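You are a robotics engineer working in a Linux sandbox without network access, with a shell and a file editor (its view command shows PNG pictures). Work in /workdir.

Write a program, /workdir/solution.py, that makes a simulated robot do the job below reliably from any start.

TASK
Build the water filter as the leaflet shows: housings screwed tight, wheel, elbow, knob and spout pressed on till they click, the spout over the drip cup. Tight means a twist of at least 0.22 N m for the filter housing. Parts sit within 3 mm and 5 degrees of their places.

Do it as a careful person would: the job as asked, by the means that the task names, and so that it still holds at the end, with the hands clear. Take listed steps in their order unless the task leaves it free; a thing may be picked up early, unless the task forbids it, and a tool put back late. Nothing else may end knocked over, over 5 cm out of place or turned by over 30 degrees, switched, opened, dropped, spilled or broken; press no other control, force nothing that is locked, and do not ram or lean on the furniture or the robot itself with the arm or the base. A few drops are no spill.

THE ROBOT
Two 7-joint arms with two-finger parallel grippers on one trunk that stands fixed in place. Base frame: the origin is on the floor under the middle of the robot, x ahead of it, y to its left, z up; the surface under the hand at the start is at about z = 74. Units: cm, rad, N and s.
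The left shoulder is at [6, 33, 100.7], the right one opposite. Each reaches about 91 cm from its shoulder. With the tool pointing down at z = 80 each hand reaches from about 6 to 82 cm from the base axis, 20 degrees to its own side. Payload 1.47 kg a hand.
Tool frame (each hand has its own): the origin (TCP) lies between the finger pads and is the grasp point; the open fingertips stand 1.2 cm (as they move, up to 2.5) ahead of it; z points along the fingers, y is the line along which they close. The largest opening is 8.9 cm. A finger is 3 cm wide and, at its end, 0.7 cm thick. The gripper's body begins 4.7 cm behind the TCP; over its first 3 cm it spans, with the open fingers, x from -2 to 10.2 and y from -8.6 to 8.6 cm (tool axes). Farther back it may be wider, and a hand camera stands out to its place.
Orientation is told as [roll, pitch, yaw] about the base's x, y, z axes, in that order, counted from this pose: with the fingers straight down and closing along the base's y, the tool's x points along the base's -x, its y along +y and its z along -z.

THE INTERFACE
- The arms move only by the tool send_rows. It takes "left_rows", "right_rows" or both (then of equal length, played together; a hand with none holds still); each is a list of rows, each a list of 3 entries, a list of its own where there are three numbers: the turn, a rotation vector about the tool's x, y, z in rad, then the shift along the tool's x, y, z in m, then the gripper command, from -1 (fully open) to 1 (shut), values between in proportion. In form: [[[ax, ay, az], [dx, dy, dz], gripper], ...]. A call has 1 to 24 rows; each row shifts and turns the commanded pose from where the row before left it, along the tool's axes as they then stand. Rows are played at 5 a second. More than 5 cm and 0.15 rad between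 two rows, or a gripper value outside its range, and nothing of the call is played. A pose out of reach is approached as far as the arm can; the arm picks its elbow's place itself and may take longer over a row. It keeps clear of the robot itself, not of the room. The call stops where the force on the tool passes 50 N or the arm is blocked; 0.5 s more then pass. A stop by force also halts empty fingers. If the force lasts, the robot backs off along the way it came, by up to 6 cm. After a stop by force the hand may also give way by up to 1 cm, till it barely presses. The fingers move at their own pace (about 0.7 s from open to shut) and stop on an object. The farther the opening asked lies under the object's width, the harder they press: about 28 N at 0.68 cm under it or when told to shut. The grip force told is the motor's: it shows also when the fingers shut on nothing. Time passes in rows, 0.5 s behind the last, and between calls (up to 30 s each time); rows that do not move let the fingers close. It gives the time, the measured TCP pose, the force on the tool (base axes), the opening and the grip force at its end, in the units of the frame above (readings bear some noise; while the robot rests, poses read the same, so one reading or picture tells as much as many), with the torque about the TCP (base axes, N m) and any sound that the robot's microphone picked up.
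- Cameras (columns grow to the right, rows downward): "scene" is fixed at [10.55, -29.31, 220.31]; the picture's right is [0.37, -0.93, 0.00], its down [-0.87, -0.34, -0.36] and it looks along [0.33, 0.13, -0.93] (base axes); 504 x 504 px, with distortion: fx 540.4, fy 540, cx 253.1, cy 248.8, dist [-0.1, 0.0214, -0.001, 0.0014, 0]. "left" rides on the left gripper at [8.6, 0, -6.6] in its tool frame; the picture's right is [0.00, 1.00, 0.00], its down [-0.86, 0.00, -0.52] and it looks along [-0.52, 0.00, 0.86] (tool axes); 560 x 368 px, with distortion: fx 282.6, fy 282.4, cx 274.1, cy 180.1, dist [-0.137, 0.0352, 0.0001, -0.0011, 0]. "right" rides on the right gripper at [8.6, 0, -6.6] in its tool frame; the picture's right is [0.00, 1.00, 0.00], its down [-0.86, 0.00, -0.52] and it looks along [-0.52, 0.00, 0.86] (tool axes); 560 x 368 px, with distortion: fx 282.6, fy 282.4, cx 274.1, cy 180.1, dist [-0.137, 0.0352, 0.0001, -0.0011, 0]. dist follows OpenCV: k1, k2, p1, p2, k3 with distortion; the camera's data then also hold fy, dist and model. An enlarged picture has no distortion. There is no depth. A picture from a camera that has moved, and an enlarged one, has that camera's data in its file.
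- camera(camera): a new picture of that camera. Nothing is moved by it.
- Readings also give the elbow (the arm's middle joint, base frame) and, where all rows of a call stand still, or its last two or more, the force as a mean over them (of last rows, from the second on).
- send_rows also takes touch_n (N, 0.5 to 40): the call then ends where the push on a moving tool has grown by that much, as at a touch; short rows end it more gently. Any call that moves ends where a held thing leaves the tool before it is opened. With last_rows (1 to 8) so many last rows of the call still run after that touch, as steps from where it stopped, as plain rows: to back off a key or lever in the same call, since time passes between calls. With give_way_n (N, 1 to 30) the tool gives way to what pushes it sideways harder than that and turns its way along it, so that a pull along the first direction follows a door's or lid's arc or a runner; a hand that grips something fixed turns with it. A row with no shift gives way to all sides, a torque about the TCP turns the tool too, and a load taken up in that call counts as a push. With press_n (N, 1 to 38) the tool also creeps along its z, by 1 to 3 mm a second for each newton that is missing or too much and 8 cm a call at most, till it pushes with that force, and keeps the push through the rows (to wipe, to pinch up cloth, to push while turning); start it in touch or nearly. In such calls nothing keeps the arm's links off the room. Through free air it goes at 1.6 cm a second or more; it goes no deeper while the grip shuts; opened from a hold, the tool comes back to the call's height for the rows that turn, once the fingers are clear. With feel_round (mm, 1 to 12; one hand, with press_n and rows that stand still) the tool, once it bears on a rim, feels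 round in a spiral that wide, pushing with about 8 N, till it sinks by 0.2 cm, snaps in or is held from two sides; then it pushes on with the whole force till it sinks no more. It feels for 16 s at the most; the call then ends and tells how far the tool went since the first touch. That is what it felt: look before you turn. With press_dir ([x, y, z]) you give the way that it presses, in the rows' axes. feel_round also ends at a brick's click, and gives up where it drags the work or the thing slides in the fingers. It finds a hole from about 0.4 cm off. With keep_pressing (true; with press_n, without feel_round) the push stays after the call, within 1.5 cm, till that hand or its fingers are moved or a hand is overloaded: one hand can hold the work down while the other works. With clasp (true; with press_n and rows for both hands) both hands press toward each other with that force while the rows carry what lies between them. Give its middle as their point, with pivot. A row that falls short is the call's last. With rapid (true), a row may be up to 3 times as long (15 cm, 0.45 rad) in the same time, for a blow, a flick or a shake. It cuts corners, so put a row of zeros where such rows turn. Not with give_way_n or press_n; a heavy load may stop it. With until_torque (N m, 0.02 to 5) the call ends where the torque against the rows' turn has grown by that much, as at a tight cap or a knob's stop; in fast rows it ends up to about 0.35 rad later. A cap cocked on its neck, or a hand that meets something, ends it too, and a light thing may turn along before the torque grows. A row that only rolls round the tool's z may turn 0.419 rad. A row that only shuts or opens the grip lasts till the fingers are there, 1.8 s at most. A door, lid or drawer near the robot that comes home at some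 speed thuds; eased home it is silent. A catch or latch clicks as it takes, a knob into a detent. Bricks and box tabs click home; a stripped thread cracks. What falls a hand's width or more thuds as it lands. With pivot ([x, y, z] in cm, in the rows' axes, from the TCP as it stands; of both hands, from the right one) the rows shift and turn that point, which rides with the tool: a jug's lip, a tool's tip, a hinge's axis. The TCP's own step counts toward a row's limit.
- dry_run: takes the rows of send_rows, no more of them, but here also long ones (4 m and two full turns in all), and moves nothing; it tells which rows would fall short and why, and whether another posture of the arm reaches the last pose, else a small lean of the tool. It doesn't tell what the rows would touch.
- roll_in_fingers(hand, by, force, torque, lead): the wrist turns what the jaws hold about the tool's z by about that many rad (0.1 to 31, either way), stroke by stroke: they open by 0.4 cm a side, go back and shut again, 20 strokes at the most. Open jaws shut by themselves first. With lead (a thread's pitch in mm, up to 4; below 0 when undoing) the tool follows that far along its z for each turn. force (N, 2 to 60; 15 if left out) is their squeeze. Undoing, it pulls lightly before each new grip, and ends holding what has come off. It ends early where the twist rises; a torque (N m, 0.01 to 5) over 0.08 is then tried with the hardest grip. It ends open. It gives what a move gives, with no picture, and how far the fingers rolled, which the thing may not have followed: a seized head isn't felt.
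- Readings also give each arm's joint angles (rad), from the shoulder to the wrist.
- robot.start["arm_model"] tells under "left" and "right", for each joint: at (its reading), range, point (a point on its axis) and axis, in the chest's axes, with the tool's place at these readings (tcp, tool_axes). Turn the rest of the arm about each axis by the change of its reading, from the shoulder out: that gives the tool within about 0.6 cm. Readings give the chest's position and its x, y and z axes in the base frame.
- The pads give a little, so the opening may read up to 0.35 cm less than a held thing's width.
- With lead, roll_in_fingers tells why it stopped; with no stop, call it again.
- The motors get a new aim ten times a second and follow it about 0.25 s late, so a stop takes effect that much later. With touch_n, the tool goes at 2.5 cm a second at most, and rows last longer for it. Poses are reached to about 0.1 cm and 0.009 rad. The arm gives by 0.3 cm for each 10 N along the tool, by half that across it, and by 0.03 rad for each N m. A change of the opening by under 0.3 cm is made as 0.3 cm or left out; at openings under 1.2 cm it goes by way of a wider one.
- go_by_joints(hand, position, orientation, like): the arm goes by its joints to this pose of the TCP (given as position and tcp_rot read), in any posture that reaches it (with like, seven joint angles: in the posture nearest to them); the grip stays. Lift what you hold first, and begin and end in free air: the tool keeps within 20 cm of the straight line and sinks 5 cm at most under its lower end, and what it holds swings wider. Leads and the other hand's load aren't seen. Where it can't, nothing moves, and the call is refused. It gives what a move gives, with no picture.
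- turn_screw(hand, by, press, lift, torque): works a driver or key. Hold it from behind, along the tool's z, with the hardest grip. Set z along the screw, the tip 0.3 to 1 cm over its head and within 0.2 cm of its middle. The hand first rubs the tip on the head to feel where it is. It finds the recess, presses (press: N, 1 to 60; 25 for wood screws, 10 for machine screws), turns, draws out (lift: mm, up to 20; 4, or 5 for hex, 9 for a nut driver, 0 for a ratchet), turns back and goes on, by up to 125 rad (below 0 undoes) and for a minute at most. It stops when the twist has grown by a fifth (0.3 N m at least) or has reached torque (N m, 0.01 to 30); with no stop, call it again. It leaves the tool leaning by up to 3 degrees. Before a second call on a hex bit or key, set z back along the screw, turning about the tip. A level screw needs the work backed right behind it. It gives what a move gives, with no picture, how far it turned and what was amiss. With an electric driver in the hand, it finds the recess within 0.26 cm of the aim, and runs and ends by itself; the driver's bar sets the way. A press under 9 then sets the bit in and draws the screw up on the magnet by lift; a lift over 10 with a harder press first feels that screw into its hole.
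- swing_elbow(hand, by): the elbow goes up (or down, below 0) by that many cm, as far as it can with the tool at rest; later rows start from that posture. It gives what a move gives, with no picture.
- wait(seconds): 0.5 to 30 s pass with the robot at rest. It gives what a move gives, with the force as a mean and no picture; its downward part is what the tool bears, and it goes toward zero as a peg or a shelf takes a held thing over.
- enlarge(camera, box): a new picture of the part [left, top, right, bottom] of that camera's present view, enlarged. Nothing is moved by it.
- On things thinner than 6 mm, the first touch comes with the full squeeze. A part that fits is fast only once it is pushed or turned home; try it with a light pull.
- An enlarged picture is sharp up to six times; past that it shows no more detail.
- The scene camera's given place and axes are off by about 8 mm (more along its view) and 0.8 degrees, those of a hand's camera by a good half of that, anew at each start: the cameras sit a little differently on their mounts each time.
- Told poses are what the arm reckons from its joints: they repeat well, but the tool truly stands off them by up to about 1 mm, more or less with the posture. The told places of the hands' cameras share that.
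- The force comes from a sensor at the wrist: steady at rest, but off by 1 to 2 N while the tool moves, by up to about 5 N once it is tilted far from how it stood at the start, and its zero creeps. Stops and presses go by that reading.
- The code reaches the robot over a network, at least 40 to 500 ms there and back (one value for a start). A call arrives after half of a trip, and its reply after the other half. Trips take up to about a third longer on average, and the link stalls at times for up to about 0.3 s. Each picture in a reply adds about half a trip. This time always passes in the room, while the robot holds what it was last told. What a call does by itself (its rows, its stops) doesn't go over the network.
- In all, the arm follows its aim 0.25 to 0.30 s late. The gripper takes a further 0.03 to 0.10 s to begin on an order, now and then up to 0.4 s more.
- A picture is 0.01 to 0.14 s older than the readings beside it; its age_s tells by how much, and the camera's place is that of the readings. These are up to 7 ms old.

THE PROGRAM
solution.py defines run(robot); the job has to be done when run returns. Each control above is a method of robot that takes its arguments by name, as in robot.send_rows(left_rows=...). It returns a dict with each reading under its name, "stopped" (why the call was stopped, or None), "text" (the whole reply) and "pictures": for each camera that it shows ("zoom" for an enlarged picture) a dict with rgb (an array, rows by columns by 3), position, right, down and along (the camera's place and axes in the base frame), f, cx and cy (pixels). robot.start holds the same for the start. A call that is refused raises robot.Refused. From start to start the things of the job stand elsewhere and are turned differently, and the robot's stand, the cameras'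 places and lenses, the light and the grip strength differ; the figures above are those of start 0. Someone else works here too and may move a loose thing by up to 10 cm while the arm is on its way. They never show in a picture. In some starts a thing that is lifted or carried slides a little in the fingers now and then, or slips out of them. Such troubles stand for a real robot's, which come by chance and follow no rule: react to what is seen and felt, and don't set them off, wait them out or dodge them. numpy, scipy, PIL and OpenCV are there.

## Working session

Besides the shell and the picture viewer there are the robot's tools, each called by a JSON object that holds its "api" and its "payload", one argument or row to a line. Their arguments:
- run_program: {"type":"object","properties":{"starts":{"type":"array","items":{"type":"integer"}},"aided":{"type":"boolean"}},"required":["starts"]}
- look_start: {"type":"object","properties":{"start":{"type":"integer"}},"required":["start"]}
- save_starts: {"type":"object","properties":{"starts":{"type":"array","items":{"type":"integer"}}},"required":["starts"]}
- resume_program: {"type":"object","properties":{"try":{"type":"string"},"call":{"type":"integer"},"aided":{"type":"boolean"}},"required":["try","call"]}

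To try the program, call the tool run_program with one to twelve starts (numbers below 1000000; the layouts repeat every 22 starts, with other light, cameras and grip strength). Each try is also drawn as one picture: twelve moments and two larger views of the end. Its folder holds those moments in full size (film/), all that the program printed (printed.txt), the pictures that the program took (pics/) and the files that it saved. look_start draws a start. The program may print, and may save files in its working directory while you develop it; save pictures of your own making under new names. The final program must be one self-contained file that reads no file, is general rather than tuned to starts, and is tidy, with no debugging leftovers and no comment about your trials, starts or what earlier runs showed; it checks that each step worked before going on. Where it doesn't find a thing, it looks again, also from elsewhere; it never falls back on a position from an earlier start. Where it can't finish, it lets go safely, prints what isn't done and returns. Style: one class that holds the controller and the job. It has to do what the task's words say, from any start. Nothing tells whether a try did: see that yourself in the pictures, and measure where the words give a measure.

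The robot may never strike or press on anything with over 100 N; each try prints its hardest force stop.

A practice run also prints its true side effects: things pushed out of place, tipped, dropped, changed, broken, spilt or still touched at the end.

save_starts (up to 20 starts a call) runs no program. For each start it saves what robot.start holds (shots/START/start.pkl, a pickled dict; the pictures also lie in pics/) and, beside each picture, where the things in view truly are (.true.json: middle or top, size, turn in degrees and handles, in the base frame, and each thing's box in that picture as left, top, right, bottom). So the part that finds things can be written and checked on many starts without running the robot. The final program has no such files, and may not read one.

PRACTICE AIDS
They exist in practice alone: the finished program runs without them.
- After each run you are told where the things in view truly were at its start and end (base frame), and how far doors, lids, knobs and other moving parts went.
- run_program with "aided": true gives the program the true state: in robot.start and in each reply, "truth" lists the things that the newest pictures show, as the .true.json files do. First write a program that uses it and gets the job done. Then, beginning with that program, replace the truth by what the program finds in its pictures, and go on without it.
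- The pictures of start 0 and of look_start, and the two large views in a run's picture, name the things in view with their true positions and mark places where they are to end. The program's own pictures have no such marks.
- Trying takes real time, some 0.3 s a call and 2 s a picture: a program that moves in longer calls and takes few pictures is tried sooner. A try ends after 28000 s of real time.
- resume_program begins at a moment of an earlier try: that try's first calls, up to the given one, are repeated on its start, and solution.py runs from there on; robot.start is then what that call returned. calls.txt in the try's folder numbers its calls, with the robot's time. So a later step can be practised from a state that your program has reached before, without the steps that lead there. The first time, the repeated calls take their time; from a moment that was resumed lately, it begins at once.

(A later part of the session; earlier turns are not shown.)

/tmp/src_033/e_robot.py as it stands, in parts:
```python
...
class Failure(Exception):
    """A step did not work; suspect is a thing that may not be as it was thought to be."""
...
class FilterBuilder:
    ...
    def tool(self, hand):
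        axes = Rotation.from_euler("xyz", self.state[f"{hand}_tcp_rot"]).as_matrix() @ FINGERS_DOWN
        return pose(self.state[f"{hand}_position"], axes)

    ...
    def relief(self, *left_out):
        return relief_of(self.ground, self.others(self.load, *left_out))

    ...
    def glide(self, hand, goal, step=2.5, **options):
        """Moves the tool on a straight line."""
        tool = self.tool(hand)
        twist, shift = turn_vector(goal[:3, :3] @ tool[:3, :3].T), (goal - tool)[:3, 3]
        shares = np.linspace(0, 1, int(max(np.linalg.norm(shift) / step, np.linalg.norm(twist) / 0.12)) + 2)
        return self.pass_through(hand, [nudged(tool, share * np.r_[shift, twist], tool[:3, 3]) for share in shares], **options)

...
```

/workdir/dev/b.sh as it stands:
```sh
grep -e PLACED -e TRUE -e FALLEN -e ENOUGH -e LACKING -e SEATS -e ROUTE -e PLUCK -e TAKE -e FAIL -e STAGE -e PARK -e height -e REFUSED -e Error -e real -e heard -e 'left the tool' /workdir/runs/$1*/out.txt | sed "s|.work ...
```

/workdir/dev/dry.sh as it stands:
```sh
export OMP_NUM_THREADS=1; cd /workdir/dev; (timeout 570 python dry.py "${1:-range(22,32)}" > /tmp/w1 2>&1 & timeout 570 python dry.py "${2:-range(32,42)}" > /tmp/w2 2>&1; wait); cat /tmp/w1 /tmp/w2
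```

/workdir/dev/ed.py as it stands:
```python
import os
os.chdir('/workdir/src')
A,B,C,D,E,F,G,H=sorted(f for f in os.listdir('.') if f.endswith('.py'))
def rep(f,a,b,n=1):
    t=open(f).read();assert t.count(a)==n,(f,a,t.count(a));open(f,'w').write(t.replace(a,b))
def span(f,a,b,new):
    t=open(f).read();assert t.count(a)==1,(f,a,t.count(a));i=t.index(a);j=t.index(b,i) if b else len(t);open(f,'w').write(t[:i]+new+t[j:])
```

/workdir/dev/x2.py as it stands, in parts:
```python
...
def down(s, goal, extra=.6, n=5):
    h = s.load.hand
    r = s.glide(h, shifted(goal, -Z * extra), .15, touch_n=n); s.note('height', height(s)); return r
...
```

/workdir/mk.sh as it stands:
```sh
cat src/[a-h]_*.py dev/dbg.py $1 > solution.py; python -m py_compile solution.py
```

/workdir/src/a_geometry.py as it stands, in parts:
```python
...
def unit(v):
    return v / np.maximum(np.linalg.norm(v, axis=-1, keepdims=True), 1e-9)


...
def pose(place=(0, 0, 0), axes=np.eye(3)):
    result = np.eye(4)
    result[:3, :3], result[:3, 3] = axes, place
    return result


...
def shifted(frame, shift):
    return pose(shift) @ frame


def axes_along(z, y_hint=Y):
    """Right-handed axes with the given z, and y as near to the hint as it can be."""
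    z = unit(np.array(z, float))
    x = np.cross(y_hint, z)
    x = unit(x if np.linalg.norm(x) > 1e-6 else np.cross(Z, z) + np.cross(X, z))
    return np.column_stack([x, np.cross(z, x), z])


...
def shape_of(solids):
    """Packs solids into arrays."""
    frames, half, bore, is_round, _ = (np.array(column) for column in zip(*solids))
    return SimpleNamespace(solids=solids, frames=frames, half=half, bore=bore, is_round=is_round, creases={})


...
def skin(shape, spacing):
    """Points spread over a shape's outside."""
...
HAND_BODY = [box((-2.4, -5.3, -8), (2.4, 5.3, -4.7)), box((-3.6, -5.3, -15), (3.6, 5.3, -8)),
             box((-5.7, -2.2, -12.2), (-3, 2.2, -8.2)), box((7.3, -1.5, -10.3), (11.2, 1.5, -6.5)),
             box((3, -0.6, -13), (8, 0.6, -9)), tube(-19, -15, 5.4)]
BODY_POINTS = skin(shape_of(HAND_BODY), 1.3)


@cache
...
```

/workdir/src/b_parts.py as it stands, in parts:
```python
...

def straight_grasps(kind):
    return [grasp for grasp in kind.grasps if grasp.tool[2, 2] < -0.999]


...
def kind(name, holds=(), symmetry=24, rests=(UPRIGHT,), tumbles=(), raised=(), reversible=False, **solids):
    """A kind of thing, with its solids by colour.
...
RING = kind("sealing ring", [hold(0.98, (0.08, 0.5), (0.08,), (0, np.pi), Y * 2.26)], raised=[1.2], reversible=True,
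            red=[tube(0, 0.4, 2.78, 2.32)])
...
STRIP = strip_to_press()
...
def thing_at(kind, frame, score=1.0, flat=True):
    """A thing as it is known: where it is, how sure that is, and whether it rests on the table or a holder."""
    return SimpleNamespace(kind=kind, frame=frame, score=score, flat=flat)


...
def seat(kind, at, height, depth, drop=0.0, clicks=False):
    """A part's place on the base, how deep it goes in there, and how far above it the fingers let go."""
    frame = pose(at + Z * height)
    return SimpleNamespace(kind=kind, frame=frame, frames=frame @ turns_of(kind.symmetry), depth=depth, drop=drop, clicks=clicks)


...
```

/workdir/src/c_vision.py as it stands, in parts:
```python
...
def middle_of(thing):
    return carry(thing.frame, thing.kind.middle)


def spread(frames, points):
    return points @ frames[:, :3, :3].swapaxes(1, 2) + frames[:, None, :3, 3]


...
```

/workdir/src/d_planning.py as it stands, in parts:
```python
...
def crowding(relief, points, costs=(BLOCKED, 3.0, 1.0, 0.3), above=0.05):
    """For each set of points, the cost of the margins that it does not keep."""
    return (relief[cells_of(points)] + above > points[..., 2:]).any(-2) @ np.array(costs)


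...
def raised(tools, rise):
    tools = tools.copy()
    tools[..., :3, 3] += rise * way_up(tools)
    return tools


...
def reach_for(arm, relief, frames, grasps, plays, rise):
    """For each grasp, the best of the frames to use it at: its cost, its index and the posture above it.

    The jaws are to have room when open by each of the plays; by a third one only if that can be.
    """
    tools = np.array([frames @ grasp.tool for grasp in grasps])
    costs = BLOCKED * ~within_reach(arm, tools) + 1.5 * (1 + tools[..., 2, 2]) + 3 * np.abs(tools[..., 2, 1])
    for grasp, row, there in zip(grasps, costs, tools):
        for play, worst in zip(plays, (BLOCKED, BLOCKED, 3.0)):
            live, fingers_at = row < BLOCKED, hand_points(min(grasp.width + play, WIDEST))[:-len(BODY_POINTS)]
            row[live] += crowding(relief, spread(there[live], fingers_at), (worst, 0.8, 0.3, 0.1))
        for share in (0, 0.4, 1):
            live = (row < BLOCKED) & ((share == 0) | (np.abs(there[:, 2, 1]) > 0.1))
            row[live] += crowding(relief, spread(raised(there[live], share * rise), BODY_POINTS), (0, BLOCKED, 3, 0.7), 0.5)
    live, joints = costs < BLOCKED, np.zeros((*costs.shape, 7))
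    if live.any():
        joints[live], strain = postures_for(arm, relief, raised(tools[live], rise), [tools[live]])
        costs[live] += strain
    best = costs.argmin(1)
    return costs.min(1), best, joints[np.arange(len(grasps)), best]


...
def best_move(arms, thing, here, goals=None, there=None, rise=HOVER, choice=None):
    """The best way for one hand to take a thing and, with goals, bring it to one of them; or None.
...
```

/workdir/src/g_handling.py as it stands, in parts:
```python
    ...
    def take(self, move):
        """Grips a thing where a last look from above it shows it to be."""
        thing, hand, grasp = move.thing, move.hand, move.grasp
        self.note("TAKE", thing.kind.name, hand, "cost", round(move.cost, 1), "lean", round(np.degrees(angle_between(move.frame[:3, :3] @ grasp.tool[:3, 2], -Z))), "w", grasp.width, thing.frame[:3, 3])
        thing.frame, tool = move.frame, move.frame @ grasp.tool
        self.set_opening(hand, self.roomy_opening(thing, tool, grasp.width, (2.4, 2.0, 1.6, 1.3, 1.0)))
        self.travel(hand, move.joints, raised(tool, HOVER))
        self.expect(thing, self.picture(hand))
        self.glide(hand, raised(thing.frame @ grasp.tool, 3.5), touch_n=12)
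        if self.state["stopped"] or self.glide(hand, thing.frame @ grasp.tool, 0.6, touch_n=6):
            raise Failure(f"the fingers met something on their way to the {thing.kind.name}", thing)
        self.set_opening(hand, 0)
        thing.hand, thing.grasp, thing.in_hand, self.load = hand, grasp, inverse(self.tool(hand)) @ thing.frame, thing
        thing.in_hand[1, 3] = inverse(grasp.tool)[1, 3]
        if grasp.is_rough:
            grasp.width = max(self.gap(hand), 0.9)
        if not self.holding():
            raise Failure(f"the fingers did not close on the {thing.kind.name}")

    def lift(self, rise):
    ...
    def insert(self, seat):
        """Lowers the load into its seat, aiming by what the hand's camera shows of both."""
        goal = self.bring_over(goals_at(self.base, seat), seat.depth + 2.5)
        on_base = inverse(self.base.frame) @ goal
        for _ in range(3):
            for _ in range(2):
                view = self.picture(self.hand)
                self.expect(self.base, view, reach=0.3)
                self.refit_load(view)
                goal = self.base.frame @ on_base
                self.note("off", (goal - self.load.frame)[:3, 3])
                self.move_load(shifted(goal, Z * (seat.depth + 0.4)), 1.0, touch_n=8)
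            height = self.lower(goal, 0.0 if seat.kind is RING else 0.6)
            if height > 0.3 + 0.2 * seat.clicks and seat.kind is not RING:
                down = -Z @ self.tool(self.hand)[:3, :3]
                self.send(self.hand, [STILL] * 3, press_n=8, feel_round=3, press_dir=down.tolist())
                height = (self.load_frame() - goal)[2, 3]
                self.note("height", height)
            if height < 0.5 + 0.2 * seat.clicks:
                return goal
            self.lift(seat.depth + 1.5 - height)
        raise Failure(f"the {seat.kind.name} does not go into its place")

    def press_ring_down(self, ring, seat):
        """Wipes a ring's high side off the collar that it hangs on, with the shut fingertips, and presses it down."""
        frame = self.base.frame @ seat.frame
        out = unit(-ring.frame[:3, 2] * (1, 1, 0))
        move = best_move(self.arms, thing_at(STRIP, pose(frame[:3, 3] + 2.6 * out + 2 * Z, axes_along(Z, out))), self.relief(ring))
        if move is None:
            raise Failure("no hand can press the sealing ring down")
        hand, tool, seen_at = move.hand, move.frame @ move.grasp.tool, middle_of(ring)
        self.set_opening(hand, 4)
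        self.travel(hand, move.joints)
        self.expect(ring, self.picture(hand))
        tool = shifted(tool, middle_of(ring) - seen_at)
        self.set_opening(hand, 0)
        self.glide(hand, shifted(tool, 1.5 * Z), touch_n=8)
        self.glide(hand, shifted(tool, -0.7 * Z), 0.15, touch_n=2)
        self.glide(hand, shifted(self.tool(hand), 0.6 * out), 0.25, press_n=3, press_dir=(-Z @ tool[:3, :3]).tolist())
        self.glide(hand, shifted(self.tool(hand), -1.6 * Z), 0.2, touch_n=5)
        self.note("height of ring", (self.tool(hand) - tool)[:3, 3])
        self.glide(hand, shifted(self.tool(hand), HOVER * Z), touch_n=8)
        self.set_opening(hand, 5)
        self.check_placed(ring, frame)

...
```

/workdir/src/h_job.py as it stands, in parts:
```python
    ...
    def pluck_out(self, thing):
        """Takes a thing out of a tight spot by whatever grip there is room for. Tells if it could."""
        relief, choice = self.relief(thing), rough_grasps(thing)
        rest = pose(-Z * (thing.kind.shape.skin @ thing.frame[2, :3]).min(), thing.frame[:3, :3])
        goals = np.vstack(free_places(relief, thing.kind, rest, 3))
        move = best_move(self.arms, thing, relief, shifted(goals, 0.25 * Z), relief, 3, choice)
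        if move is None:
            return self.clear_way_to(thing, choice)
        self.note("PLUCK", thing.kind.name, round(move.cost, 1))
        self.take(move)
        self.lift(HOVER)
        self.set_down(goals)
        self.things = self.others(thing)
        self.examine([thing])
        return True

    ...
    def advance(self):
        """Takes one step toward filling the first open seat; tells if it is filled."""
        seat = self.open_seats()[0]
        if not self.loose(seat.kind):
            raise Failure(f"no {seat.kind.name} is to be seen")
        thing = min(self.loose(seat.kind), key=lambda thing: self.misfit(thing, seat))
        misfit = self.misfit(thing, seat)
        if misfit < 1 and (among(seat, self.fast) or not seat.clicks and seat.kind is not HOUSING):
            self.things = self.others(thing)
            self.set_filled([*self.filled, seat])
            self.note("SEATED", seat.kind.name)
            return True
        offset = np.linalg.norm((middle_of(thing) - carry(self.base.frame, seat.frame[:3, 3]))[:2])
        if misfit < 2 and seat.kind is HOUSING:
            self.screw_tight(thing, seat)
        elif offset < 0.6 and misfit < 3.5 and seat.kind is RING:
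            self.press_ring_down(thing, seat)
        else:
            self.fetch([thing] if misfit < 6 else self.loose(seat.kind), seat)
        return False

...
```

View /workdir/v/a.png

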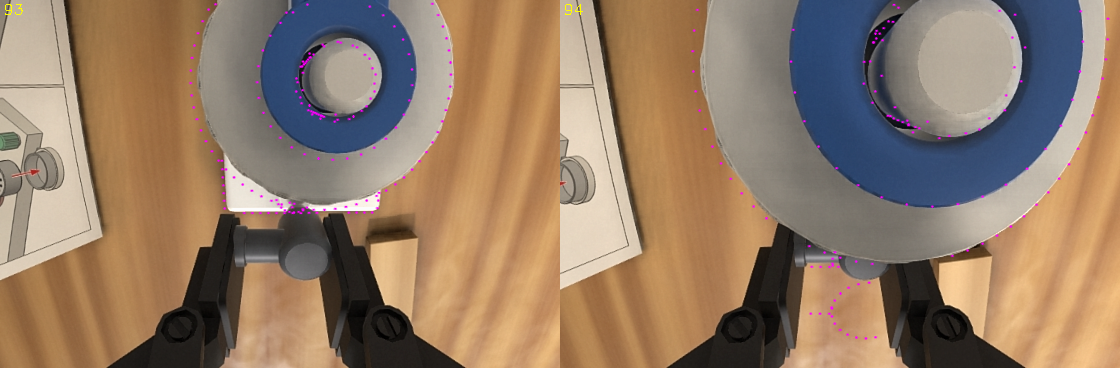

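```bash
cd /workdir/dev; cat > e5.py <<'E'
from ed import *
rep(A,'''BODY_POINTS = skin(shape_of(HAND_BODY), 1.3)
''','''BODY_POINTS = skin(shape_of(HAND_BODY), 1.3)
LINE_OF_SIGHT = np.linspace((8.6, 0, -6.6), (2, 0, 0.5), 12)
''')
rep(D,'''        for share in (0, 0.4, 1):
''','''        row += crowding(relief, spread(raised(there, 1.5), LINE_OF_SIGHT), (2.5, 0, 0, 0))
        for share in (0, 0.4, 1):
''')
span(G,"    def press_ring_down(","        if move is None:",'''    def press_ring_down(self, ring, seat):
        """Wipes a ring's high side off the collar that it hangs on, with the shut fingertips, and presses it down."""
        frame, uphill = self.base.frame @ seat.frame, unit(Z - ring.frame[:3, 2] * ring.frame[2, 2])
        out, top = unit(uphill * (1, 1, 0)), middle_of(ring) + 2.65 * uphill + 0.3 * Z
        move = best_move(self.arms, thing_at(STRIP, pose(top, axes_along(Z, out))), self.relief(ring))
''')
rep(G,'''        tool = shifted(tool, middle_of(ring) - seen_at)
''','''        tool, stroke = shifted(tool, middle_of(ring) - seen_at), (frame[:3, 3] - middle_of(ring)) * (1, 1, 0) + 0.7 * out
''')
rep(G,'''        self.glide(hand, shifted(tool, -0.7 * Z), 0.15, touch_n=2)
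        self.glide(hand, shifted(self.tool(hand), 0.6 * out), 0.25, press_n=3, press_dir=(-Z @ tool[:3, :3]).tolist())
        self.glide(hand, shifted(self.tool(hand), -1.6 * Z), 0.2, touch_n=5)
''','''        self.glide(hand, shifted(tool, -1.2 * Z), 0.15, touch_n=2)
        self.glide(hand, shifted(self.tool(hand), stroke), 0.25, press_n=3, press_dir=(-Z @ tool[:3, :3]).tolist())
        self.glide(hand, shifted(self.tool(hand), -1.6 * Z), 0.2, touch_n=5)
''')
rep(G,"            if height < 0.5 + 0.2 * seat.clicks:","            if height < 0.5 + 0.2 * seat.clicks + 0.6 * (seat.kind is RING):")
rep(H,"        elif offset < 0.6 and misfit < 3.5 and seat.kind is RING:","        elif offset < 2 and 0.7 < abs(thing.frame[2, 2]) < 0.997 and seat.kind is RING:")
rep(G,'''            raise Failure(f"the fingers met something on their way to the {thing.kind.name}", thing)
''','''            shun(thing.kind, grasp)
            raise Failure(f"the fingers met something on their way to the {thing.kind.name}", thing)
''')
rep(G,'''            raise Failure(f"the fingers did not close on the {thing.kind.name}")
''','''            shun(thing.kind, grasp)
            raise Failure(f"the fingers did not close on the {thing.kind.name}")
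''')
rep(B,'''def straight_grasps(kind):''','''def shun(kind, failed):
    """Makes a grasp that went wrong, and those like it, a later choice."""
    for grasp in kind.grasps:
        grasp.cost += 2 * (grasp.width == failed.width and np.abs(grasp.tool - failed.tool)[:3, :3].max() < 0.4)
    kind.grasps.sort(key=lambda grasp: grasp.cost)


def straight_grasps(kind):''')
E
python e5.py; cd ..; grep -B12 -A22 'did not close' runs/033_start26/out.txt | cut -c1-200
```

```text
    TAKE knob right cost 0.6 lean 0 w 2.34 [ 47.42 -15.37  74.  ]
373 send r  p [ 30.97 -35.48 101.67] F [ 0.   0.4 -0.1] M [-0.04  0.01 -0.02] g 4.72 0.2 
    route left 164
374 go_b l  p [ 56.43  23.24 111.07] F [-0.5 -0.5  0.7] M [ 0.09 -0.07  0.02] g 5.05 0.1 
375 go_b l  p [ 30.92  35.55 101.64] F [-0.5 -0.4 -0.1] M [ 0.05 -0.08  0.02] g 5.05 0.0 
    route right 76
376 go_b r  p [ 47.46 -15.36  83.96] F [0.1 0.3 0. ] M [-0.03  0.   -0.01] g 4.72 0.2 
377 pic 84 right
    refit knob [-0.06 -0.04  0.  ] 0.78
378 send r {'touch_n': 12} p [ 47.33 -15.4   80.54] F [-0.3  0.3  0. ] M [-0.03 -0.04 -0.02] g 4.72 0.1 
379 send r {'touch_n': 6} p [ 47.32 -15.46  77.02] F [ 0.1  0.4 -0.1] M [-0.05  0.01 -0.01] g 4.72 0.1 
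380 send r  p [ 47.29 -15.46  76.99] F [ 0.2  0.2 -0.2] M [-0.03  0.03 -0.02] g 0.0 22.5 
    FAILURE the fingers did not close on the knob
381 send r  p [ 47.29 -15.46  76.99] F [ 0.2  0.3 -0.1] M [-0.04  0.03 -0.02] g 3.2 0.1 
382 send r {'touch_n': 15} p [ 47.28 -15.42  84.03] F [ 0.3  0.4 -0.2] M [-0.04  0.04 -0.01] g 3.2 0.0 
    route right 39
383 go_b r  p [ 43.78 -11.93  98.35] F [ 0.3  1.3 -0.5] M [-0.22  0.01 -0.07] g 3.2 0.1 
384 pic 85 right
    route right 34
385 go_b r  p [43.29 -4.08 95.19] F [ 0.7  1.1 -1.4] M [-0.23  0.02 -0.09] g 3.2 0.0 
386 pic 86 right
    route right 71
387 go_b r  p [ 51.24 -26.85  95.25] F [-0.6 -0.2  0.9] M [-0.04 -0.13 -0.08] g 3.2 0.0 
388 pic 87 right
    refit base [-0.12 -0.1   0.  ] 0.74
    refit wheel [0.01 0.07 0.  ] 0.66
    refit drip cup [-0.06  0.06  0.  ] 0.82
    refit drip grid [-0.04  0.01  0.  ] 0.8
    refit spout collar [-0.22  0.45  0.  ] 0.7
    refit elbow [-0.11  0.1   0.  ] 0.5
    refit spout [-0.    0.16  0.  ] 0.65
    FALLEN knob [50.07 -9.8  75.12] tilt 0.0 0.82 flat True reach 14
    TRUE
    found knob (50.1 -9.8 74.0) up 1.0 s 0.82
    route right 59
```

```bash
cd /workdir; sh dev/dry.sh; rm -f ck/*; sh mk.sh dev/x0.py; rm -rf /tmp/src_034; cp -r src /tmp/src_034; df -h /workdir | tail -1
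```

```text
22 20s [8, 21] barL3/45>(39,4,t0) cartL2/45 housR2/60 housR4/60 housL6/33 elboR11/15 elboL3/30 gridR2/30>(44,0,t0) spouR7/15
23 28s [11, 21] barR2/15>(46,2,t0) ringL0/0>(38,18,t0) housL3/60 housL7/30 elboR3/0>(46,-1,t90) elboR10/15 elboL3/15 wheeR6/15 spouR6/15
24 39s [12, 21] barL2/30>(45,2,t0) housL3/60 housL5/15>(37,-12,t90) housL3/60 spouR2/0TURN60 ROUGHelboR8/30>(41,-1,t90) elboR10/15 elboL2/15 gridR1/15>(44,-0,t0) spouR2/15
25 22s [12, 21] barR1/15>(45,4,t0) elboR10/15 elboL2/15 gridR2/15>(44,-0,t0) spouR6/15
26 38s [11, 21] barL2/30>(54,3,t0) housL2/60 housL3/60 housL3/60 spouR2/0TURN60 elboR9/0>(46,-1,t90) elboR10/15 elboL2/15 wheeR9/30 spouR2/15
27 36s [24, 21] housR3/45 housL6/33 spouR1/15TURN-30 elboR15/15 elboR2/15 spouR1/15TURN68 gridR2/15>(45,10,t0) spouR1/15
28 32s [12, 21] barL1/15>(39,-13,t0) housL2/60 housL8/33>(50,2,t90) housR2/60 spouR2/0TURN60 ROUGHelboR9/0>(46,1,t90) elboL11/60 elboL3/15 cupR12/30 gridR1/15>(44,0,t0) spouR2/15
29 23s [11, 21] barL2/30>(44,-1,t0) ringL0/0>(52,11,t0) cartL2/45 capR4/45 housL3/60 housL9/30 spouR2/15TURN68 elboR11/45 elboL2/15 spouR1/15
30 17s [24, 21] housL3/45 elboR10/0 elboL2/15 spouR2/15TURN68 cupR14/45 spouR3/15
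31 23s [12, 21] housL7/33>(39,3,t90) housL3/60 elboR10/15 elboL2/15 spouR6/15
32 27s [24, 21] capR5/60 housL3/60 housL6/30 elboR9/0 elboL5/0 spouR7/15
33 18s [24, 21] housL3/45 housL3/45 housL6/30>(43,-5,t90) housL3/60 elboL9/0 elboR2/15 spouR6/15
34 40s [24, 21] spouR2/0TURN60 capR5/60 housR2/60 housL6/30 elboR3/15>(46,10,t90) elboL9/0 elboL8/90 spouR2/15
35 36s [12, 21] barL2/15>(52,-0,t0) housR2/60 housL3/45 housL7/30 elboR14/15>(46,6,t90) elboL11/60 elboL3/15 spouR6/15
36 40s [12, 21] barL2/15>(44,-0,t0) knobL2/15>(52,0,t0) capR4/45 housR3/60 housL7/33 elboR4/15>(46,1,t90) elboL11/60 elboL3/15 spouR7/15
37 38s [12, 21] elboR11/30>(43,-1,t90) cartL3/45 elboR10/15 elboL2/15 spouR6/15
38 37s [12, 21] barR1/0>(44,-1,t0) housL2/60 housL3/60 housL6/15 elboR3/0>(46,1,t90) elboL11/60 elboL3/15 spouR3/0TURN-75 spouR12/30TURN-53 collR14/45 gridR3/30>(44,-0,t0) spouR2/15
39 33s [11, 21] housL9/30 housL6/15>(48,4,t90) housL2/60 elboR10/15 elboL3/15 spouR2/15TURN68 spouR3/15TURN15 ROUGHwheeR10/15>(44,1,t0) spouR12/45 spouR0/0
40 16s [9, 21] cartL3/45 capR9/60 housR2/60 housR3/60 housL9/15 ROUGHelboR5/0>(42,-1,t90) elboR10/15 elboL3/30 spouR7/15
41 51s [12, 21] barL1/15>(46,-6,t0) capR3/45 housL6/47>(48,7,t90) housL3/60 spouR2/15TURN68 elboR6/15>(46,1,t90) elboL11/60 elboL3/15 spouR2/15TURN-68 spouR2/15TURN68 gridR1/15>(44,0,t0) spouR3/15
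/dev/vda        252G  4.9G   77G   7% /
```

{"api": "run_program", "payload": {
  "starts": [24,26,28,39,40,22,27,41],
  "aided": true
}}

```text
start 24: the program ran to its end; ended at 1422 s after 615 calls; force stops 0; side effects: none; picture: runs/034_start24/film.png
truly, at the start (base frame, cm): water filter base middle [62.2, -2.8, 76.4], turned -94.0 degrees; sealing ring middle [54.4, 35.5, 75.4], turned 90.0 degrees; sediment cartridge middle [34.9, 24.6, 77.5], turned -12.0 degrees; cartridge cap middle [62.9, -27.4, 75.1], turned -177.0 degrees; sealing ring middle [54.4, 28.0, 75.4], turned 90.0 degrees; carbon cartridge middle [48.5, 10.9, 77.5], turned 78.0 degrees; cartridge cap middle [62.8, -33.3, 75.1], turned 180.0 degrees; sealing ring middle [54.4, 20.5, 75.4], turned 90.0 degrees; mineral cartridge middle [43.9, 36.6, 77.5], turned -96.0 degrees; cartridge cap middle [62.5, -44.4, 75.1], turned -147.0 degrees; top bar middle [75.7, -7.0, 75.4], turned -86.0 degrees; spout collar middle [48.0, -5.6, 75.0], turned 178.0 degrees; drip cup middle [56.0, -35.4, 75.1], turned 94.0 degrees; drip grid middle [41.2, -41.4, 75.3], turned 150.0 degrees; filter housing middle [85.2, 24.1, 76.7], turned 6.0 degrees; filter housing middle [86.6, 37.0, 76.7], turned 155.0 degrees
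truly, at the end (base frame, cm): water filter base middle [62.2, -2.7, 76.4], turned -94.0 degrees; sealing ring middle [67.2, 7.7, 77.0], turned -50.0 degrees; sediment cartridge middle [67.1, 7.8, 80.3], turned -166.0 degrees; cartridge cap middle [67.1, 7.8, 84.1], turned 14.0 degrees; sealing ring middle [65.9, -8.8, 77.0], turned 100.0 degrees; carbon cartridge middle [66.6, -0.5, 80.3], turned -32.0 degrees; cartridge cap middle [66.6, -0.5, 84.1], turned -19.0 degrees; sealing ring middle [66.5, -0.6, 77.0], turned -51.0 degrees; mineral cartridge middle [66.0, -8.8, 80.3], turned -70.0 degrees; cartridge cap middle [66.0, -8.7, 84.1], turned -152.0 degrees; top bar middle [66.6, -0.6, 88.1], turned 86.0 degrees; spout collar middle [66.8, -16.7, 77.8], turned -36.0 degrees; drip cup middle [56.4, -15.9, 75.9], turned 119.0 degrees; drip grid middle [56.4, -16.0, 76.5], turned 101.0 degrees; filter housing middle [67.1, 7.7, 82.7], turned 80.0 degrees; filter housing middle [65.9, -8.8, 82.7], turned 102.0 degrees
The water filter is built.

start 26: the program ran to its end; ended at 379 s after 208 calls; force stops 0; side effects: none; picture: runs/034_start26/film.png
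truly, at the start (base frame, cm): water filter base middle [62.6, -3.3, 76.4], turned -90.0 degrees; sealing ring middle [56.6, 37.1, 75.4], turned 112.0 degrees; sediment cartridge middle [48.6, 21.8, 77.5], turned 25.0 degrees; cartridge cap middle [42.9, -22.6, 75.1], turned 18.0 degrees; sealing ring middle [59.4, 30.1, 75.4], turned 112.0 degrees; carbon cartridge middle [42.3, 12.5, 77.5], turned 78.0 degrees; cartridge cap middle [62.6, -32.6, 75.1], turned -172.0 degrees; sealing ring middle [62.1, 23.1, 75.4], turned 112.0 degrees; mineral cartridge middle [73.0, 24.5, 77.5], turned -175.0 degrees; cartridge cap middle [37.8, -42.3, 75.1], turned -89.0 degrees; top bar middle [74.7, -5.8, 75.4], turned -86.0 degrees; spout collar middle [55.7, -42.0, 75.0], turned -35.0 degrees; drip cup middle [55.2, -32.4, 75.1], turned -81.0 degrees; drip grid middle [46.8, -36.2, 75.3], turned -136.0 degrees; filter housing middle [82.9, 23.5, 76.7], turned -5.0 degrees; filter housing middle [78.8, 35.7, 76.7], turned 22.0 degrees
truly, at the end (base frame, cm): water filter base middle [62.6, -3.3, 76.4], turned -90.0 degrees; sealing ring middle [66.7, 7.5, 77.0], turned -22.0 degrees; sediment cartridge middle [48.6, 21.8, 77.5], turned 25.0 degrees; cartridge cap middle [42.9, -22.6, 75.1], turned 18.0 degrees; sealing ring middle [66.8, -9.1, 77.0], turned 174.0 degrees; carbon cartridge middle [42.3, 12.5, 77.5], turned 78.0 degrees; cartridge cap middle [62.6, -32.6, 75.1], turned -172.0 degrees; sealing ring middle [66.8, -0.8, 77.0], turned -50.0 degrees; mineral cartridge middle [73.0, 24.5, 77.5], turned -175.0 degrees; cartridge cap middle [37.8, -42.3, 75.1], turned -89.0 degrees; top bar middle [54.1, 2.9, 75.4], turned -90.0 degrees; spout collar middle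 [55.7, -42.0, 75.0], turned -35.0 degrees; drip cup middle [55.2, -32.4, 75.1], turned -81.0 degrees; drip grid middle [46.8, -36.2, 75.3], turned -136.0 degrees; filter housing middle [82.9, 23.5, 76.7], turned -5.0 degrees; filter housing middle [78.8, 35.7, 76.7], turned 22.0 degrees

start 28: the program ran to its end; ended at 1606 s after 677 calls; force stops 0; side effects: none; picture: runs/034_start28/film.png
truly, at the start (base frame, cm): water filter base middle [61.4, -3.5, 76.4], turned -90.0 degrees; sealing ring middle [55.3, 36.2, 75.4], turned 62.0 degrees; sediment cartridge middle [74.0, 20.5, 77.5], turned -141.0 degrees; cartridge cap middle [46.9, -18.7, 75.1], turned -56.0 degrees; sealing ring middle [51.8, 29.6, 75.4], turned 62.0 degrees; carbon cartridge middle [63.0, 31.4, 77.5], turned -159.0 degrees; cartridge cap middle [42.5, -27.4, 75.1], turned 124.0 degrees; sealing ring middle [48.2, 22.9, 75.4], turned 62.0 degrees; mineral cartridge middle [38.0, 35.5, 77.5], turned 40.0 degrees; cartridge cap middle [51.5, -26.9, 75.1], turned -110.0 degrees; top bar middle [73.9, 3.8, 75.4], turned -99.0 degrees; spout collar middle [74.9, -18.0, 75.0], turned 73.0 degrees; drip cup middle [64.1, -35.4, 75.1], turned 90.0 degrees; drip grid middle [79.8, -30.6, 75.3], turned -81.0 degrees; filter housing middle [89.5, 27.2, 76.7], turned -163.0 degrees; filter housing middle [75.3, 31.7, 76.7], turned 36.0 degrees
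truly, at the end (base frame, cm): water filter base middle [61.2, -3.5, 76.4], turned -90.0 degrees; sealing ring middle [65.4, 7.3, 77.0], turned -74.0 degrees; sediment cartridge middle [65.4, 7.3, 80.3], turned 98.0 degrees; sealing ring middle [65.3, -1.0, 77.0], turned -59.0 degrees; carbon cartridge middle [65.4, -1.1, 80.3], turned 81.0 degrees; cartridge cap middle [65.4, -1.1, 84.1], turned -9.0 degrees; sealing ring middle [65.3, -9.3, 77.0], turned 60.0 degrees; mineral cartridge middle [65.4, -9.3, 80.3], turned 67.0 degrees; cartridge cap middle [65.4, -9.3, 84.1], turned 115.0 degrees; top bar middle [65.4, -1.0, 88.1], turned -90.0 degrees; spout collar middle [66.6, -17.1, 77.8], turned -159.0 degrees; drip cup middle [56.3, -17.1, 75.9], turned 165.0 degrees; drip grid middle [56.3, -17.2, 76.5], turned 91.0 degrees; filter housing middle [65.3, -9.3, 82.7], turned 112.0 degrees; filter housing middle [65.4, 7.3, 82.7], turned 76.0 degrees; filter housing middle [65.4, -1.0, 82.7], turned -143.0 degrees
The water filter is built.

start 39: the program ran to its end; ended at 1724 s after 766 calls; force stops 0; side effects: none; picture: runs/034_start39/film.png
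truly, at the start (base frame, cm): water filter base middle [61.4, -8.5, 76.4], turned -90.0 degrees; sealing ring middle [46.6, 30.4, 75.4], turned 86.0 degrees; sediment cartridge middle [79.4, 18.1, 77.5], turned -137.0 degrees; cartridge cap middle [45.6, -31.2, 75.1], turned 41.0 degrees; sealing ring middle [46.0, 23.0, 75.4], turned 86.0 degrees; carbon cartridge middle [62.0, 14.4, 77.5], turned 9.0 degrees; cartridge cap middle [46.3, -42.1, 75.1], turned 129.0 degrees; sealing ring middle [45.4, 15.5, 75.4], turned 86.0 degrees; mineral cartridge middle [35.5, 26.6, 77.5], turned -94.0 degrees; cartridge cap middle [64.1, -49.0, 75.1], turned -51.0 degrees; top bar middle [74.0, -17.6, 75.4], turned -92.0 degrees; spout collar middle [37.1, -13.6, 75.0], turned -167.0 degrees; drip cup middle [46.2, -9.0, 75.1], turned -58.0 degrees; drip grid middle [53.9, -43.7, 75.3], turned 101.0 degrees; filter housing middle [80.4, 10.1, 76.7], turned -172.0 degrees; filter housing middle [85.8, 31.8, 76.7], turned -95.0 degrees
truly, at the end (base frame, cm): water filter base middle [61.3, -8.4, 76.4], turned -90.0 degrees; sealing ring middle [65.5, -5.9, 77.0], turned 39.0 degrees; sediment cartridge middle [65.5, 2.4, 80.3], turned 149.0 degrees; cartridge cap middle [65.5, 2.4, 84.1], turned -94.0 degrees; sealing ring middle [65.5, -14.2, 77.0], turned -32.0 degrees; carbon cartridge middle [65.5, -5.9, 80.3], turned 118.0 degrees; cartridge cap middle [65.5, -5.9, 84.1], turned -5.0 degrees; sealing ring middle [65.5, 2.4, 77.0], turned -62.0 degrees; mineral cartridge middle [65.5, -14.2, 80.3], turned 89.0 degrees; cartridge cap middle [65.5, -14.1, 84.1], turned -67.0 degrees; top bar middle [65.5, -5.9, 88.1], turned -90.0 degrees; spout collar middle [66.8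, -22.0, 77.8], turned -171.0 degrees; drip cup middle [56.4, -22.0, 75.9], turned 32.0 degrees; drip grid middle [56.4, -21.9, 76.5], turned -125.0 degrees; filter housing middle [65.4, -14.2, 82.7], turned 83.0 degrees; filter housing middle [65.4, -5.9, 82.7], turned -147.0 degrees

start 40: the program ran to its end; ended at 1262 s after 533 calls; force stops 0; side effects: none; picture: runs/034_start40/film.png
truly, at the start (base frame, cm): water filter base middle [61.4, -13.5, 76.4], turned -90.0 degrees; sealing ring middle [49.6, 27.2, 75.4], turned 105.0 degrees; sediment cartridge middle [49.3, -8.1, 77.5], turned -163.0 degrees; cartridge cap middle [47.7, -18.1, 75.1], turned -17.0 degrees; sealing ring middle [51.6, 19.9, 75.4], turned 105.0 degrees; carbon cartridge middle [73.3, 23.6, 77.5], turned 83.0 degrees; cartridge cap middle [55.3, -53.0, 75.1], turned 62.0 degrees; sealing ring middle [53.5, 12.7, 75.4], turned 105.0 degrees; mineral cartridge middle [87.2, 14.9, 77.5], turned 14.0 degrees; cartridge cap middle [43.5, -51.9, 75.1], turned -27.0 degrees; top bar middle [75.8, -17.2, 75.4], turned -93.0 degrees; spout collar middle [85.6, -39.0, 75.0], turned 75.0 degrees; drip cup middle [42.5, -35.9, 75.1], turned 112.0 degrees; drip grid middle [54.6, -41.4, 75.3], turned -159.0 degrees; filter housing middle [36.5, 17.5, 76.7], turned 30.0 degrees; filter housing middle [63.2, 19.3, 76.7], turned -2.0 degrees
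truly, at the end (base frame, cm): water filter base middle [61.4, -13.5, 76.4], turned -90.0 degrees; sealing ring middle [65.5, -2.6, 77.0], turned 96.0 degrees; sediment cartridge middle [65.5, -2.6, 80.3], turned 106.0 degrees; sealing ring middle [65.4, -10.9, 77.0], turned 130.0 degrees; carbon cartridge middle [65.5, -10.9, 80.3], turned 97.0 degrees; cartridge cap middle [65.5, -19.2, 84.1], turned 91.0 degrees; sealing ring middle [65.6, -19.2, 77.0], turned 22.0 degrees; mineral cartridge middle [65.5, -19.2, 80.3], turned -30.0 degrees; top bar middle [65.5, -10.9, 88.1], turned 90.0 degrees; spout collar middle [66.9, -27.1, 77.8], turned 164.0 degrees; drip cup middle [56.5, -27.0, 75.9], turned -97.0 degrees; drip grid middle [56.5, -27.0, 76.5], turned -24.0 degrees; filter housing middle [65.5, -11.0, 82.7], turned 89.0 degrees; filter housing middle [65.5, -2.7, 82.7], turned 107.0 degrees; filter housing middle [65.5, -19.3, 82.7], turned 142.0 degrees; month wheel middle [65.5, -10.9, 89.6], turned -43.0 degrees
The water filter is built.

start 22: the program ran to its end; ended at 1607 s after 632 calls; force stops 0; side effects: none; picture: runs/034_start22/film.png
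truly, at the start (base frame, cm): water filter base middle [62.9, -14.2, 76.4], turned -86.0 degrees; sealing ring middle [47.8, 28.2, 75.4], turned 95.0 degrees; sediment cartridge middle [92.6, 25.4, 77.5], turned 107.0 degrees; cartridge cap middle [86.9, -40.4, 75.1], turned -107.0 degrees; sealing ring middle [48.5, 20.7, 75.4], turned 95.0 degrees; carbon cartridge middle [46.1, -0.8, 77.5], turned 16.0 degrees; cartridge cap middle [48.0, -47.4, 75.1], turned -41.0 degrees; sealing ring middle [49.1, 13.3, 75.4], turned 95.0 degrees; mineral cartridge middle [70.4, 26.5, 77.5], turned 25.0 degrees; cartridge cap middle [56.3, -50.3, 75.1], turned -76.0 degrees; top bar middle [75.4, -13.5, 75.4], turned -90.0 degrees; spout collar middle [47.6, -25.9, 75.0], turned -167.0 degrees; drip cup middle [40.2, -13.4, 75.1], turned 115.0 degrees; drip grid middle [86.0, -51.9, 75.3], turned 15.0 degrees; filter housing middle [65.8, 19.6, 76.7], turned 3.0 degrees; filter housing middle [70.3, 10.4, 76.7], turned 9.0 degrees
truly, at the end (base frame, cm): water filter base middle [62.8, -14.1, 76.4], turned -86.0 degrees; sealing ring middle [67.3, -19.6, 77.0], turned -20.0 degrees; sediment cartridge middle [66.2, -3.1, 80.3], turned -8.0 degrees; cartridge cap middle [67.4, -19.7, 84.1], turned -43.0 degrees; sealing ring middle [66.1, -3.0, 77.0], turned 24.0 degrees; carbon cartridge middle [66.8, -11.4, 80.3], turned 124.0 degrees; sealing ring middle [66.7, -11.4, 77.0], turned 14.0 degrees; mineral cartridge middle [67.3, -19.7, 80.3], turned -106.0 degrees; top bar middle [66.8, -11.3, 88.1], turned -86.0 degrees; spout collar middle [69.3, -27.4, 77.8], turned 17.0 degrees; drip cup middle [58.9, -28.1, 75.9], turned -132.0 degrees; drip grid middle [58.9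, -28.2, 76.5], turned 49.0 degrees; filter housing middle [66.2, -3.1, 82.7], turned 111.0 degrees; filter housing middle [66.7, -11.4, 82.7], turned 85.0 degrees; filter housing middle [67.3, -19.6, 82.7], turned -129.0 degrees; month wheel middle [66.8, -11.3, 89.6], turned -95.0 degrees
The water filter is built.

start 27: the program ran to its end; ended at 1648 s after 640 calls; force stops 0; side effects: none; picture: runs/034_start27/film.png
truly, at the start (base frame, cm): water filter base middle [48.1, 0.7, 76.4], turned 176.0 degrees; sealing ring middle [55.5, 31.5, 75.4], turned 90.0 degrees; sediment cartridge middle [41.5, 26.2, 77.5], turned -103.0 degrees; cartridge cap middle [47.4, -17.8, 75.1], turned -156.0 degrees; sealing ring middle [55.5, 24.0, 75.4], turned 90.0 degrees; carbon cartridge middle [46.8, 17.0, 77.5], turned 91.0 degrees; cartridge cap middle [52.0, -32.7, 75.1], turned -168.0 degrees; sealing ring middle [55.5, 16.5, 75.4], turned 90.0 degrees; mineral cartridge middle [62.9, 21.1, 77.5], turned 116.0 degrees; cartridge cap middle [64.0, -21.5, 75.1], turned 43.0 degrees; top bar middle [73.4, -5.8, 75.4], turned -92.0 degrees; spout collar middle [35.4, -34.8, 75.0], turned 66.0 degrees; drip cup middle [85.1, -33.4, 75.1], turned -178.0 degrees; drip grid middle [63.0, -37.2, 75.3], turned -55.0 degrees; filter housing middle [66.7, 33.7, 76.7], turned -96.0 degrees; filter housing middle [89.0, 29.1, 76.7], turned -88.0 degrees
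truly, at the end (base frame, cm): water filter base middle [48.0, 0.7, 76.4], turned 176.0 degrees; sealing ring middle [58.6, -4.1, 77.0], turned -138.0 degrees; sediment cartridge middle [58.6, -4.1, 80.3], turned 44.0 degrees; sealing ring middle [50.3, -3.6, 77.0], turned -124.0 degrees; carbon cartridge middle [50.3, -3.6, 80.3], turned -105.0 degrees; cartridge cap middle [42.1, -3.1, 84.1], turned -144.0 degrees; sealing ring middle [42.0, -3.1, 77.0], turned -106.0 degrees; mineral cartridge middle [42.0, -3.1, 80.3], turned -93.0 degrees; cartridge cap middle [50.4, -3.6, 84.1], turned 159.0 degrees; top bar middle [50.2, -3.6, 88.1], turned -3.0 degrees; spout collar middle [34.1, -4.0, 77.8], turned 170.0 degrees; drip cup middle [34.8, 6.3, 75.9], turned 89.0 degrees; drip grid middle [34.8, 6.3, 76.5], turned 167.0 degrees; filter housing middle [50.3, -3.6, 82.7], turned 79.0 degrees; filter housing middle [42.0, -3.1, 82.7], turned -130.0 degrees; filter housing middle [58.6, -4.1, 82.7], turned 166.0 degrees

start 41: the program ran to its end; ended at 1401 s after 612 calls; force stops 0; side effects: none; picture: runs/034_start41/film.png
truly, at the start (base frame, cm): water filter base middle [61.4, -3.5, 76.4], turned -90.0 degrees; sealing ring middle [46.7, 31.1, 75.4], turned 71.0 degrees; sediment cartridge middle [49.5, 40.8, 77.5], turned -39.0 degrees; cartridge cap middle [43.9, -43.9, 75.1], turned -16.0 degrees; sealing ring middle [44.2, 24.0, 75.4], turned 71.0 degrees; carbon cartridge middle [44.5, 2.0, 77.5], turned 127.0 degrees; cartridge cap middle [52.1, -36.8, 75.1], turned 72.0 degrees; sealing ring middle [41.7, 16.9, 75.4], turned 71.0 degrees; mineral cartridge middle [64.0, 35.6, 77.5], turned 73.0 degrees; cartridge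 cap middle [74.6, -19.7, 75.1], turned 43.0 degrees; top bar middle [75.3, 5.3, 75.4], turned -94.0 degrees; spout collar middle [61.1, -45.4, 75.0], turned -118.0 degrees; drip cup middle [46.0, -22.7, 75.1], turned -109.0 degrees; drip grid middle [80.3, -36.9, 75.3], turned 98.0 degrees; filter housing middle [88.2, 32.6, 76.7], turned 159.0 degrees; filter housing middle [78.8, 25.5, 76.7], turned 86.0 degrees
truly, at the end (base frame, cm): water filter base middle [61.3, -3.5, 76.4], turned -90.0 degrees; sealing ring middle [65.5, 7.3, 77.0], turned -65.0 degrees; sediment cartridge middle [65.4, 7.4, 80.3], turned -175.0 degrees; cartridge cap middle [65.4, -9.4, 84.1], turned 177.0 degrees; sealing ring middle [65.4, -9.2, 77.0], turned 88.0 degrees; carbon cartridge middle [65.4, -1.0, 80.3], turned 37.0 degrees; sealing ring middle [65.5, -1.0, 77.0], turned -63.0 degrees; mineral cartridge middle [65.4, -9.3, 80.3], turned 118.0 degrees; top bar middle [65.5, -0.9, 88.1], turned 90.0 degrees; spout collar middle [66.8, -17.1, 77.8], turned 91.0 degrees; drip cup middle [56.5, -17.1, 75.9], turned 12.0 degrees; drip grid middle [56.5, -17.0, 76.5], turned 99.0 degrees; filter housing middle [65.4, -9.3, 82.7], turned 61.0 degrees; filter housing middle [65.4, -1.0, 82.7], turned 155.0 degrees; filter housing middle [65.4, 7.3, 82.7], turned 76.0 degrees; month wheel middle [65.5, -0.9, 89.6], turned 24.0 degrees
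The water filter is built.
```

```bash
cd /workdir; for n in 24 26 28 39 40 22 27 41; do echo "== $n"; grep -e FAILURE -e ENOUGH -e ROUTE -e REFUSED -e Error -e real -e LACKING -e PLUCK -e PARK -e SEATS runs/034_start$n/out.txt | cut -c1-150 | sed 's/  */ /g'; done; sh dev/b.sh 034_start26 150 | tail -50
```

```text
== 24
 ROUTE right 3399
 PARK 9.9 9
 PLUCK elbow 7.9
 ROUTE right 27433
 real 923 s, cpu 112 s, sim 1422 s
== 26
 ROUTE left 519
 ROUTE right 4150
 FAILURE no hand can press the sealing ring down
 SEATS sealing ring 0.37039812376722886
 SEATS sealing ring 0.39138018715156064
 FAILURE no hand can press the sealing ring down
 FAILURE no hand can press the sealing ring down
 SEATS sealing ring 0.38747100131386036
 FAILURE no hand can press the sealing ring down
 SEATS sealing ring 0.39477984724669607
 FAILURE no hand can press the sealing ring down
 SEATS sealing ring 0.3735164765996175
 FAILURE no hand can press the sealing ring down
 SEATS sealing ring 0.36064267227991115
 FAILURE no hand can press the sealing ring down
 FAILURE no hand can press the sealing ring down
 ENOUGH
 real 265 s, cpu 55 s, sim 379 s
== 28
 FAILURE the fingers met something on their way to the top bar
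 PARK 9.7 10
 PLUCK elbow 8.8
REFUSED go_by_joints go_by_joints was refused (it found no way there; nothing moved)
 FAILURE the spout collar did not come up
 FAILURE the drip grid did not come up
 ROUTE right 22277
 real 1020 s, cpu 142 s, sim 1606 s
== 39
 ROUTE left 3403
 ROUTE right 17876
 FAILURE the fingers did not close on the cartridge cap
 FAILURE the elbow did not come up
 FAILURE the base is not where it should be
REFUSED go_by_joints go_by_joints was refused (it found no way there; nothing moved)
 PARK 50.2 10
 PARK 19.8 3
 FAILURE the spout is not where it should be
 FAILURE no hand can get at the spout
 FAILURE the spout did not come up
REFUSED go_by_joints go_by_joints was refused (it found no way there; nothing moved)
 FAILURE the spout did not come up
 FAILURE no hand can get at the spout
 ENOUGH
 real 1190 s, cpu 213 s, sim 1724 s
== 40
 ROUTE right 21357
 FAILURE no hand can press the sealing ring down
REFUSED go_by_joints go_by_joints was refused (it found no way there; nothing moved)
 ROUTE left 1371
 real 815 s, cpu 92 s, sim 1262 s
== 22
 ROUTE right 14006
REFUSED go_by_joints go_by_joints was refused (it found no way there; nothing moved)
REFUSED go_by_joints go_by_joints was refused (it found no way there; nothing moved)
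 FAILURE the filter housing is not where it should be
 FAILURE the fingers did not close on the filter housing
REFUSED go_by_joints go_by_joints was refused (it found no way there; nothing moved)
 real 901 s, cpu 102 s, sim 1606 s
== 27
 ROUTE left 6953
 ROUTE right 4300
 FAILURE the cartridge cap did not come up
 FAILURE the right arm was stopped on its way
 PLUCK elbow 10.2
 FAILURE the spout does not go into its place
 FAILURE no hand can get at the spout
 FAILURE no hand can get at the spout
 FAILURE no hand can get at the spout
 FAILURE no hand can get at the spout
 FAILURE no hand can get at the spout
 ENOUGH
 real 1067 s, cpu 177 s, sim 1647 s
== 41
 ROUTE left 33671
 PARK 7.9 10
REFUSED go_by_joints go_by_joints was refused (it found no way there; nothing moved)
 PARK 8.4 12
 PARK 5.9 12
 ROUTE right 605
 ROUTE right 27575
 real 892 s, cpu 115 s, sim 1401 s
 ROUTE left 519
 ROUTE right 4150
 STAGE top bar 2.5 [54. 3. 74.25]
 TAKE top bar left cost 2.1 lean 30 w 2.56 [74.72 -5.77 74. ]
 height [0.01 -0.08 -0.03]
 TAKE sealing ring left cost 0.1 lean 0 w 0.98 [56.47 37.04 75.2 ]
 height [-0.04 0.04 -0.01]
 PLACED sealing ring [-10.73 0.6 2.65] tilt 2.8 yaw 0.0 0.61
 TRUE [-10.8 0.55 3. ] z [2.8 3.3] tilt 0 yaw 68.0
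 TAKE sealing ring left cost 0.1 lean 0 w 0.98 [62.07 23.15 75.2 ]
 height [0.02 0.06 0.06]
 PLACED sealing ring [-2.49 0.58 3.46] tilt 12.6 yaw -162.8 0.92
 TRUE [-2.6 0.55 3.7 ] z [2.7 4.7] tilt 12 yaw 39.0
 height of ring [-0.08 -0.58 -1.22]
 PLACED sealing ring [-2.51 0.68 2.87] tilt 6.6 yaw 59.2 0.71
 TRUE [-2.5 0.65 3. ] z [2.8 3.3] tilt 0 yaw 40.0
 TAKE sealing ring left cost 0.5 lean 0 w 0.98 [59.28 30.13 75.2 ]
 height [-0.08 0.03 0.64]
 PLACED sealing ring [5.75 0.57 3.67] tilt 19.2 yaw -86.6 0.9
 TRUE [5.6 0.55 4. ] z [2.4 5.5] tilt 20 yaw 265.0
 height of ring [0.66 -0.52 -1.4 ]
 PLACED sealing ring [5.77 0.68 2.92] tilt 14.8 yaw 59.1 0.65
 TRUE [5.8 0.65 3. ] z [2.8 3.3] tilt 0 yaw 264.0
 FAILURE no hand can press the sealing ring down
 SEATS sealing ring 0.37039812376722886
 SEATS sealing ring 0.39138018715156064
 FAILURE no hand can press the sealing ring down
 FAILURE no hand can press the sealing ring down
 SEATS sealing ring 0.38747100131386036
 FAILURE no hand can press the sealing ring down
 SEATS sealing ring 0.39477984724669607
 FAILURE no hand can press the sealing ring down
 SEATS sealing ring 0.3735164765996175
 FAILURE no hand can press the sealing ring down
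 SEATS sealing ring 0.36064267227991115
 FAILURE no hand can press the sealing ring down
 FAILURE no hand can press the sealing ring down
 ENOUGH
 real 265 s, cpu 55 s, sim 379 s
```

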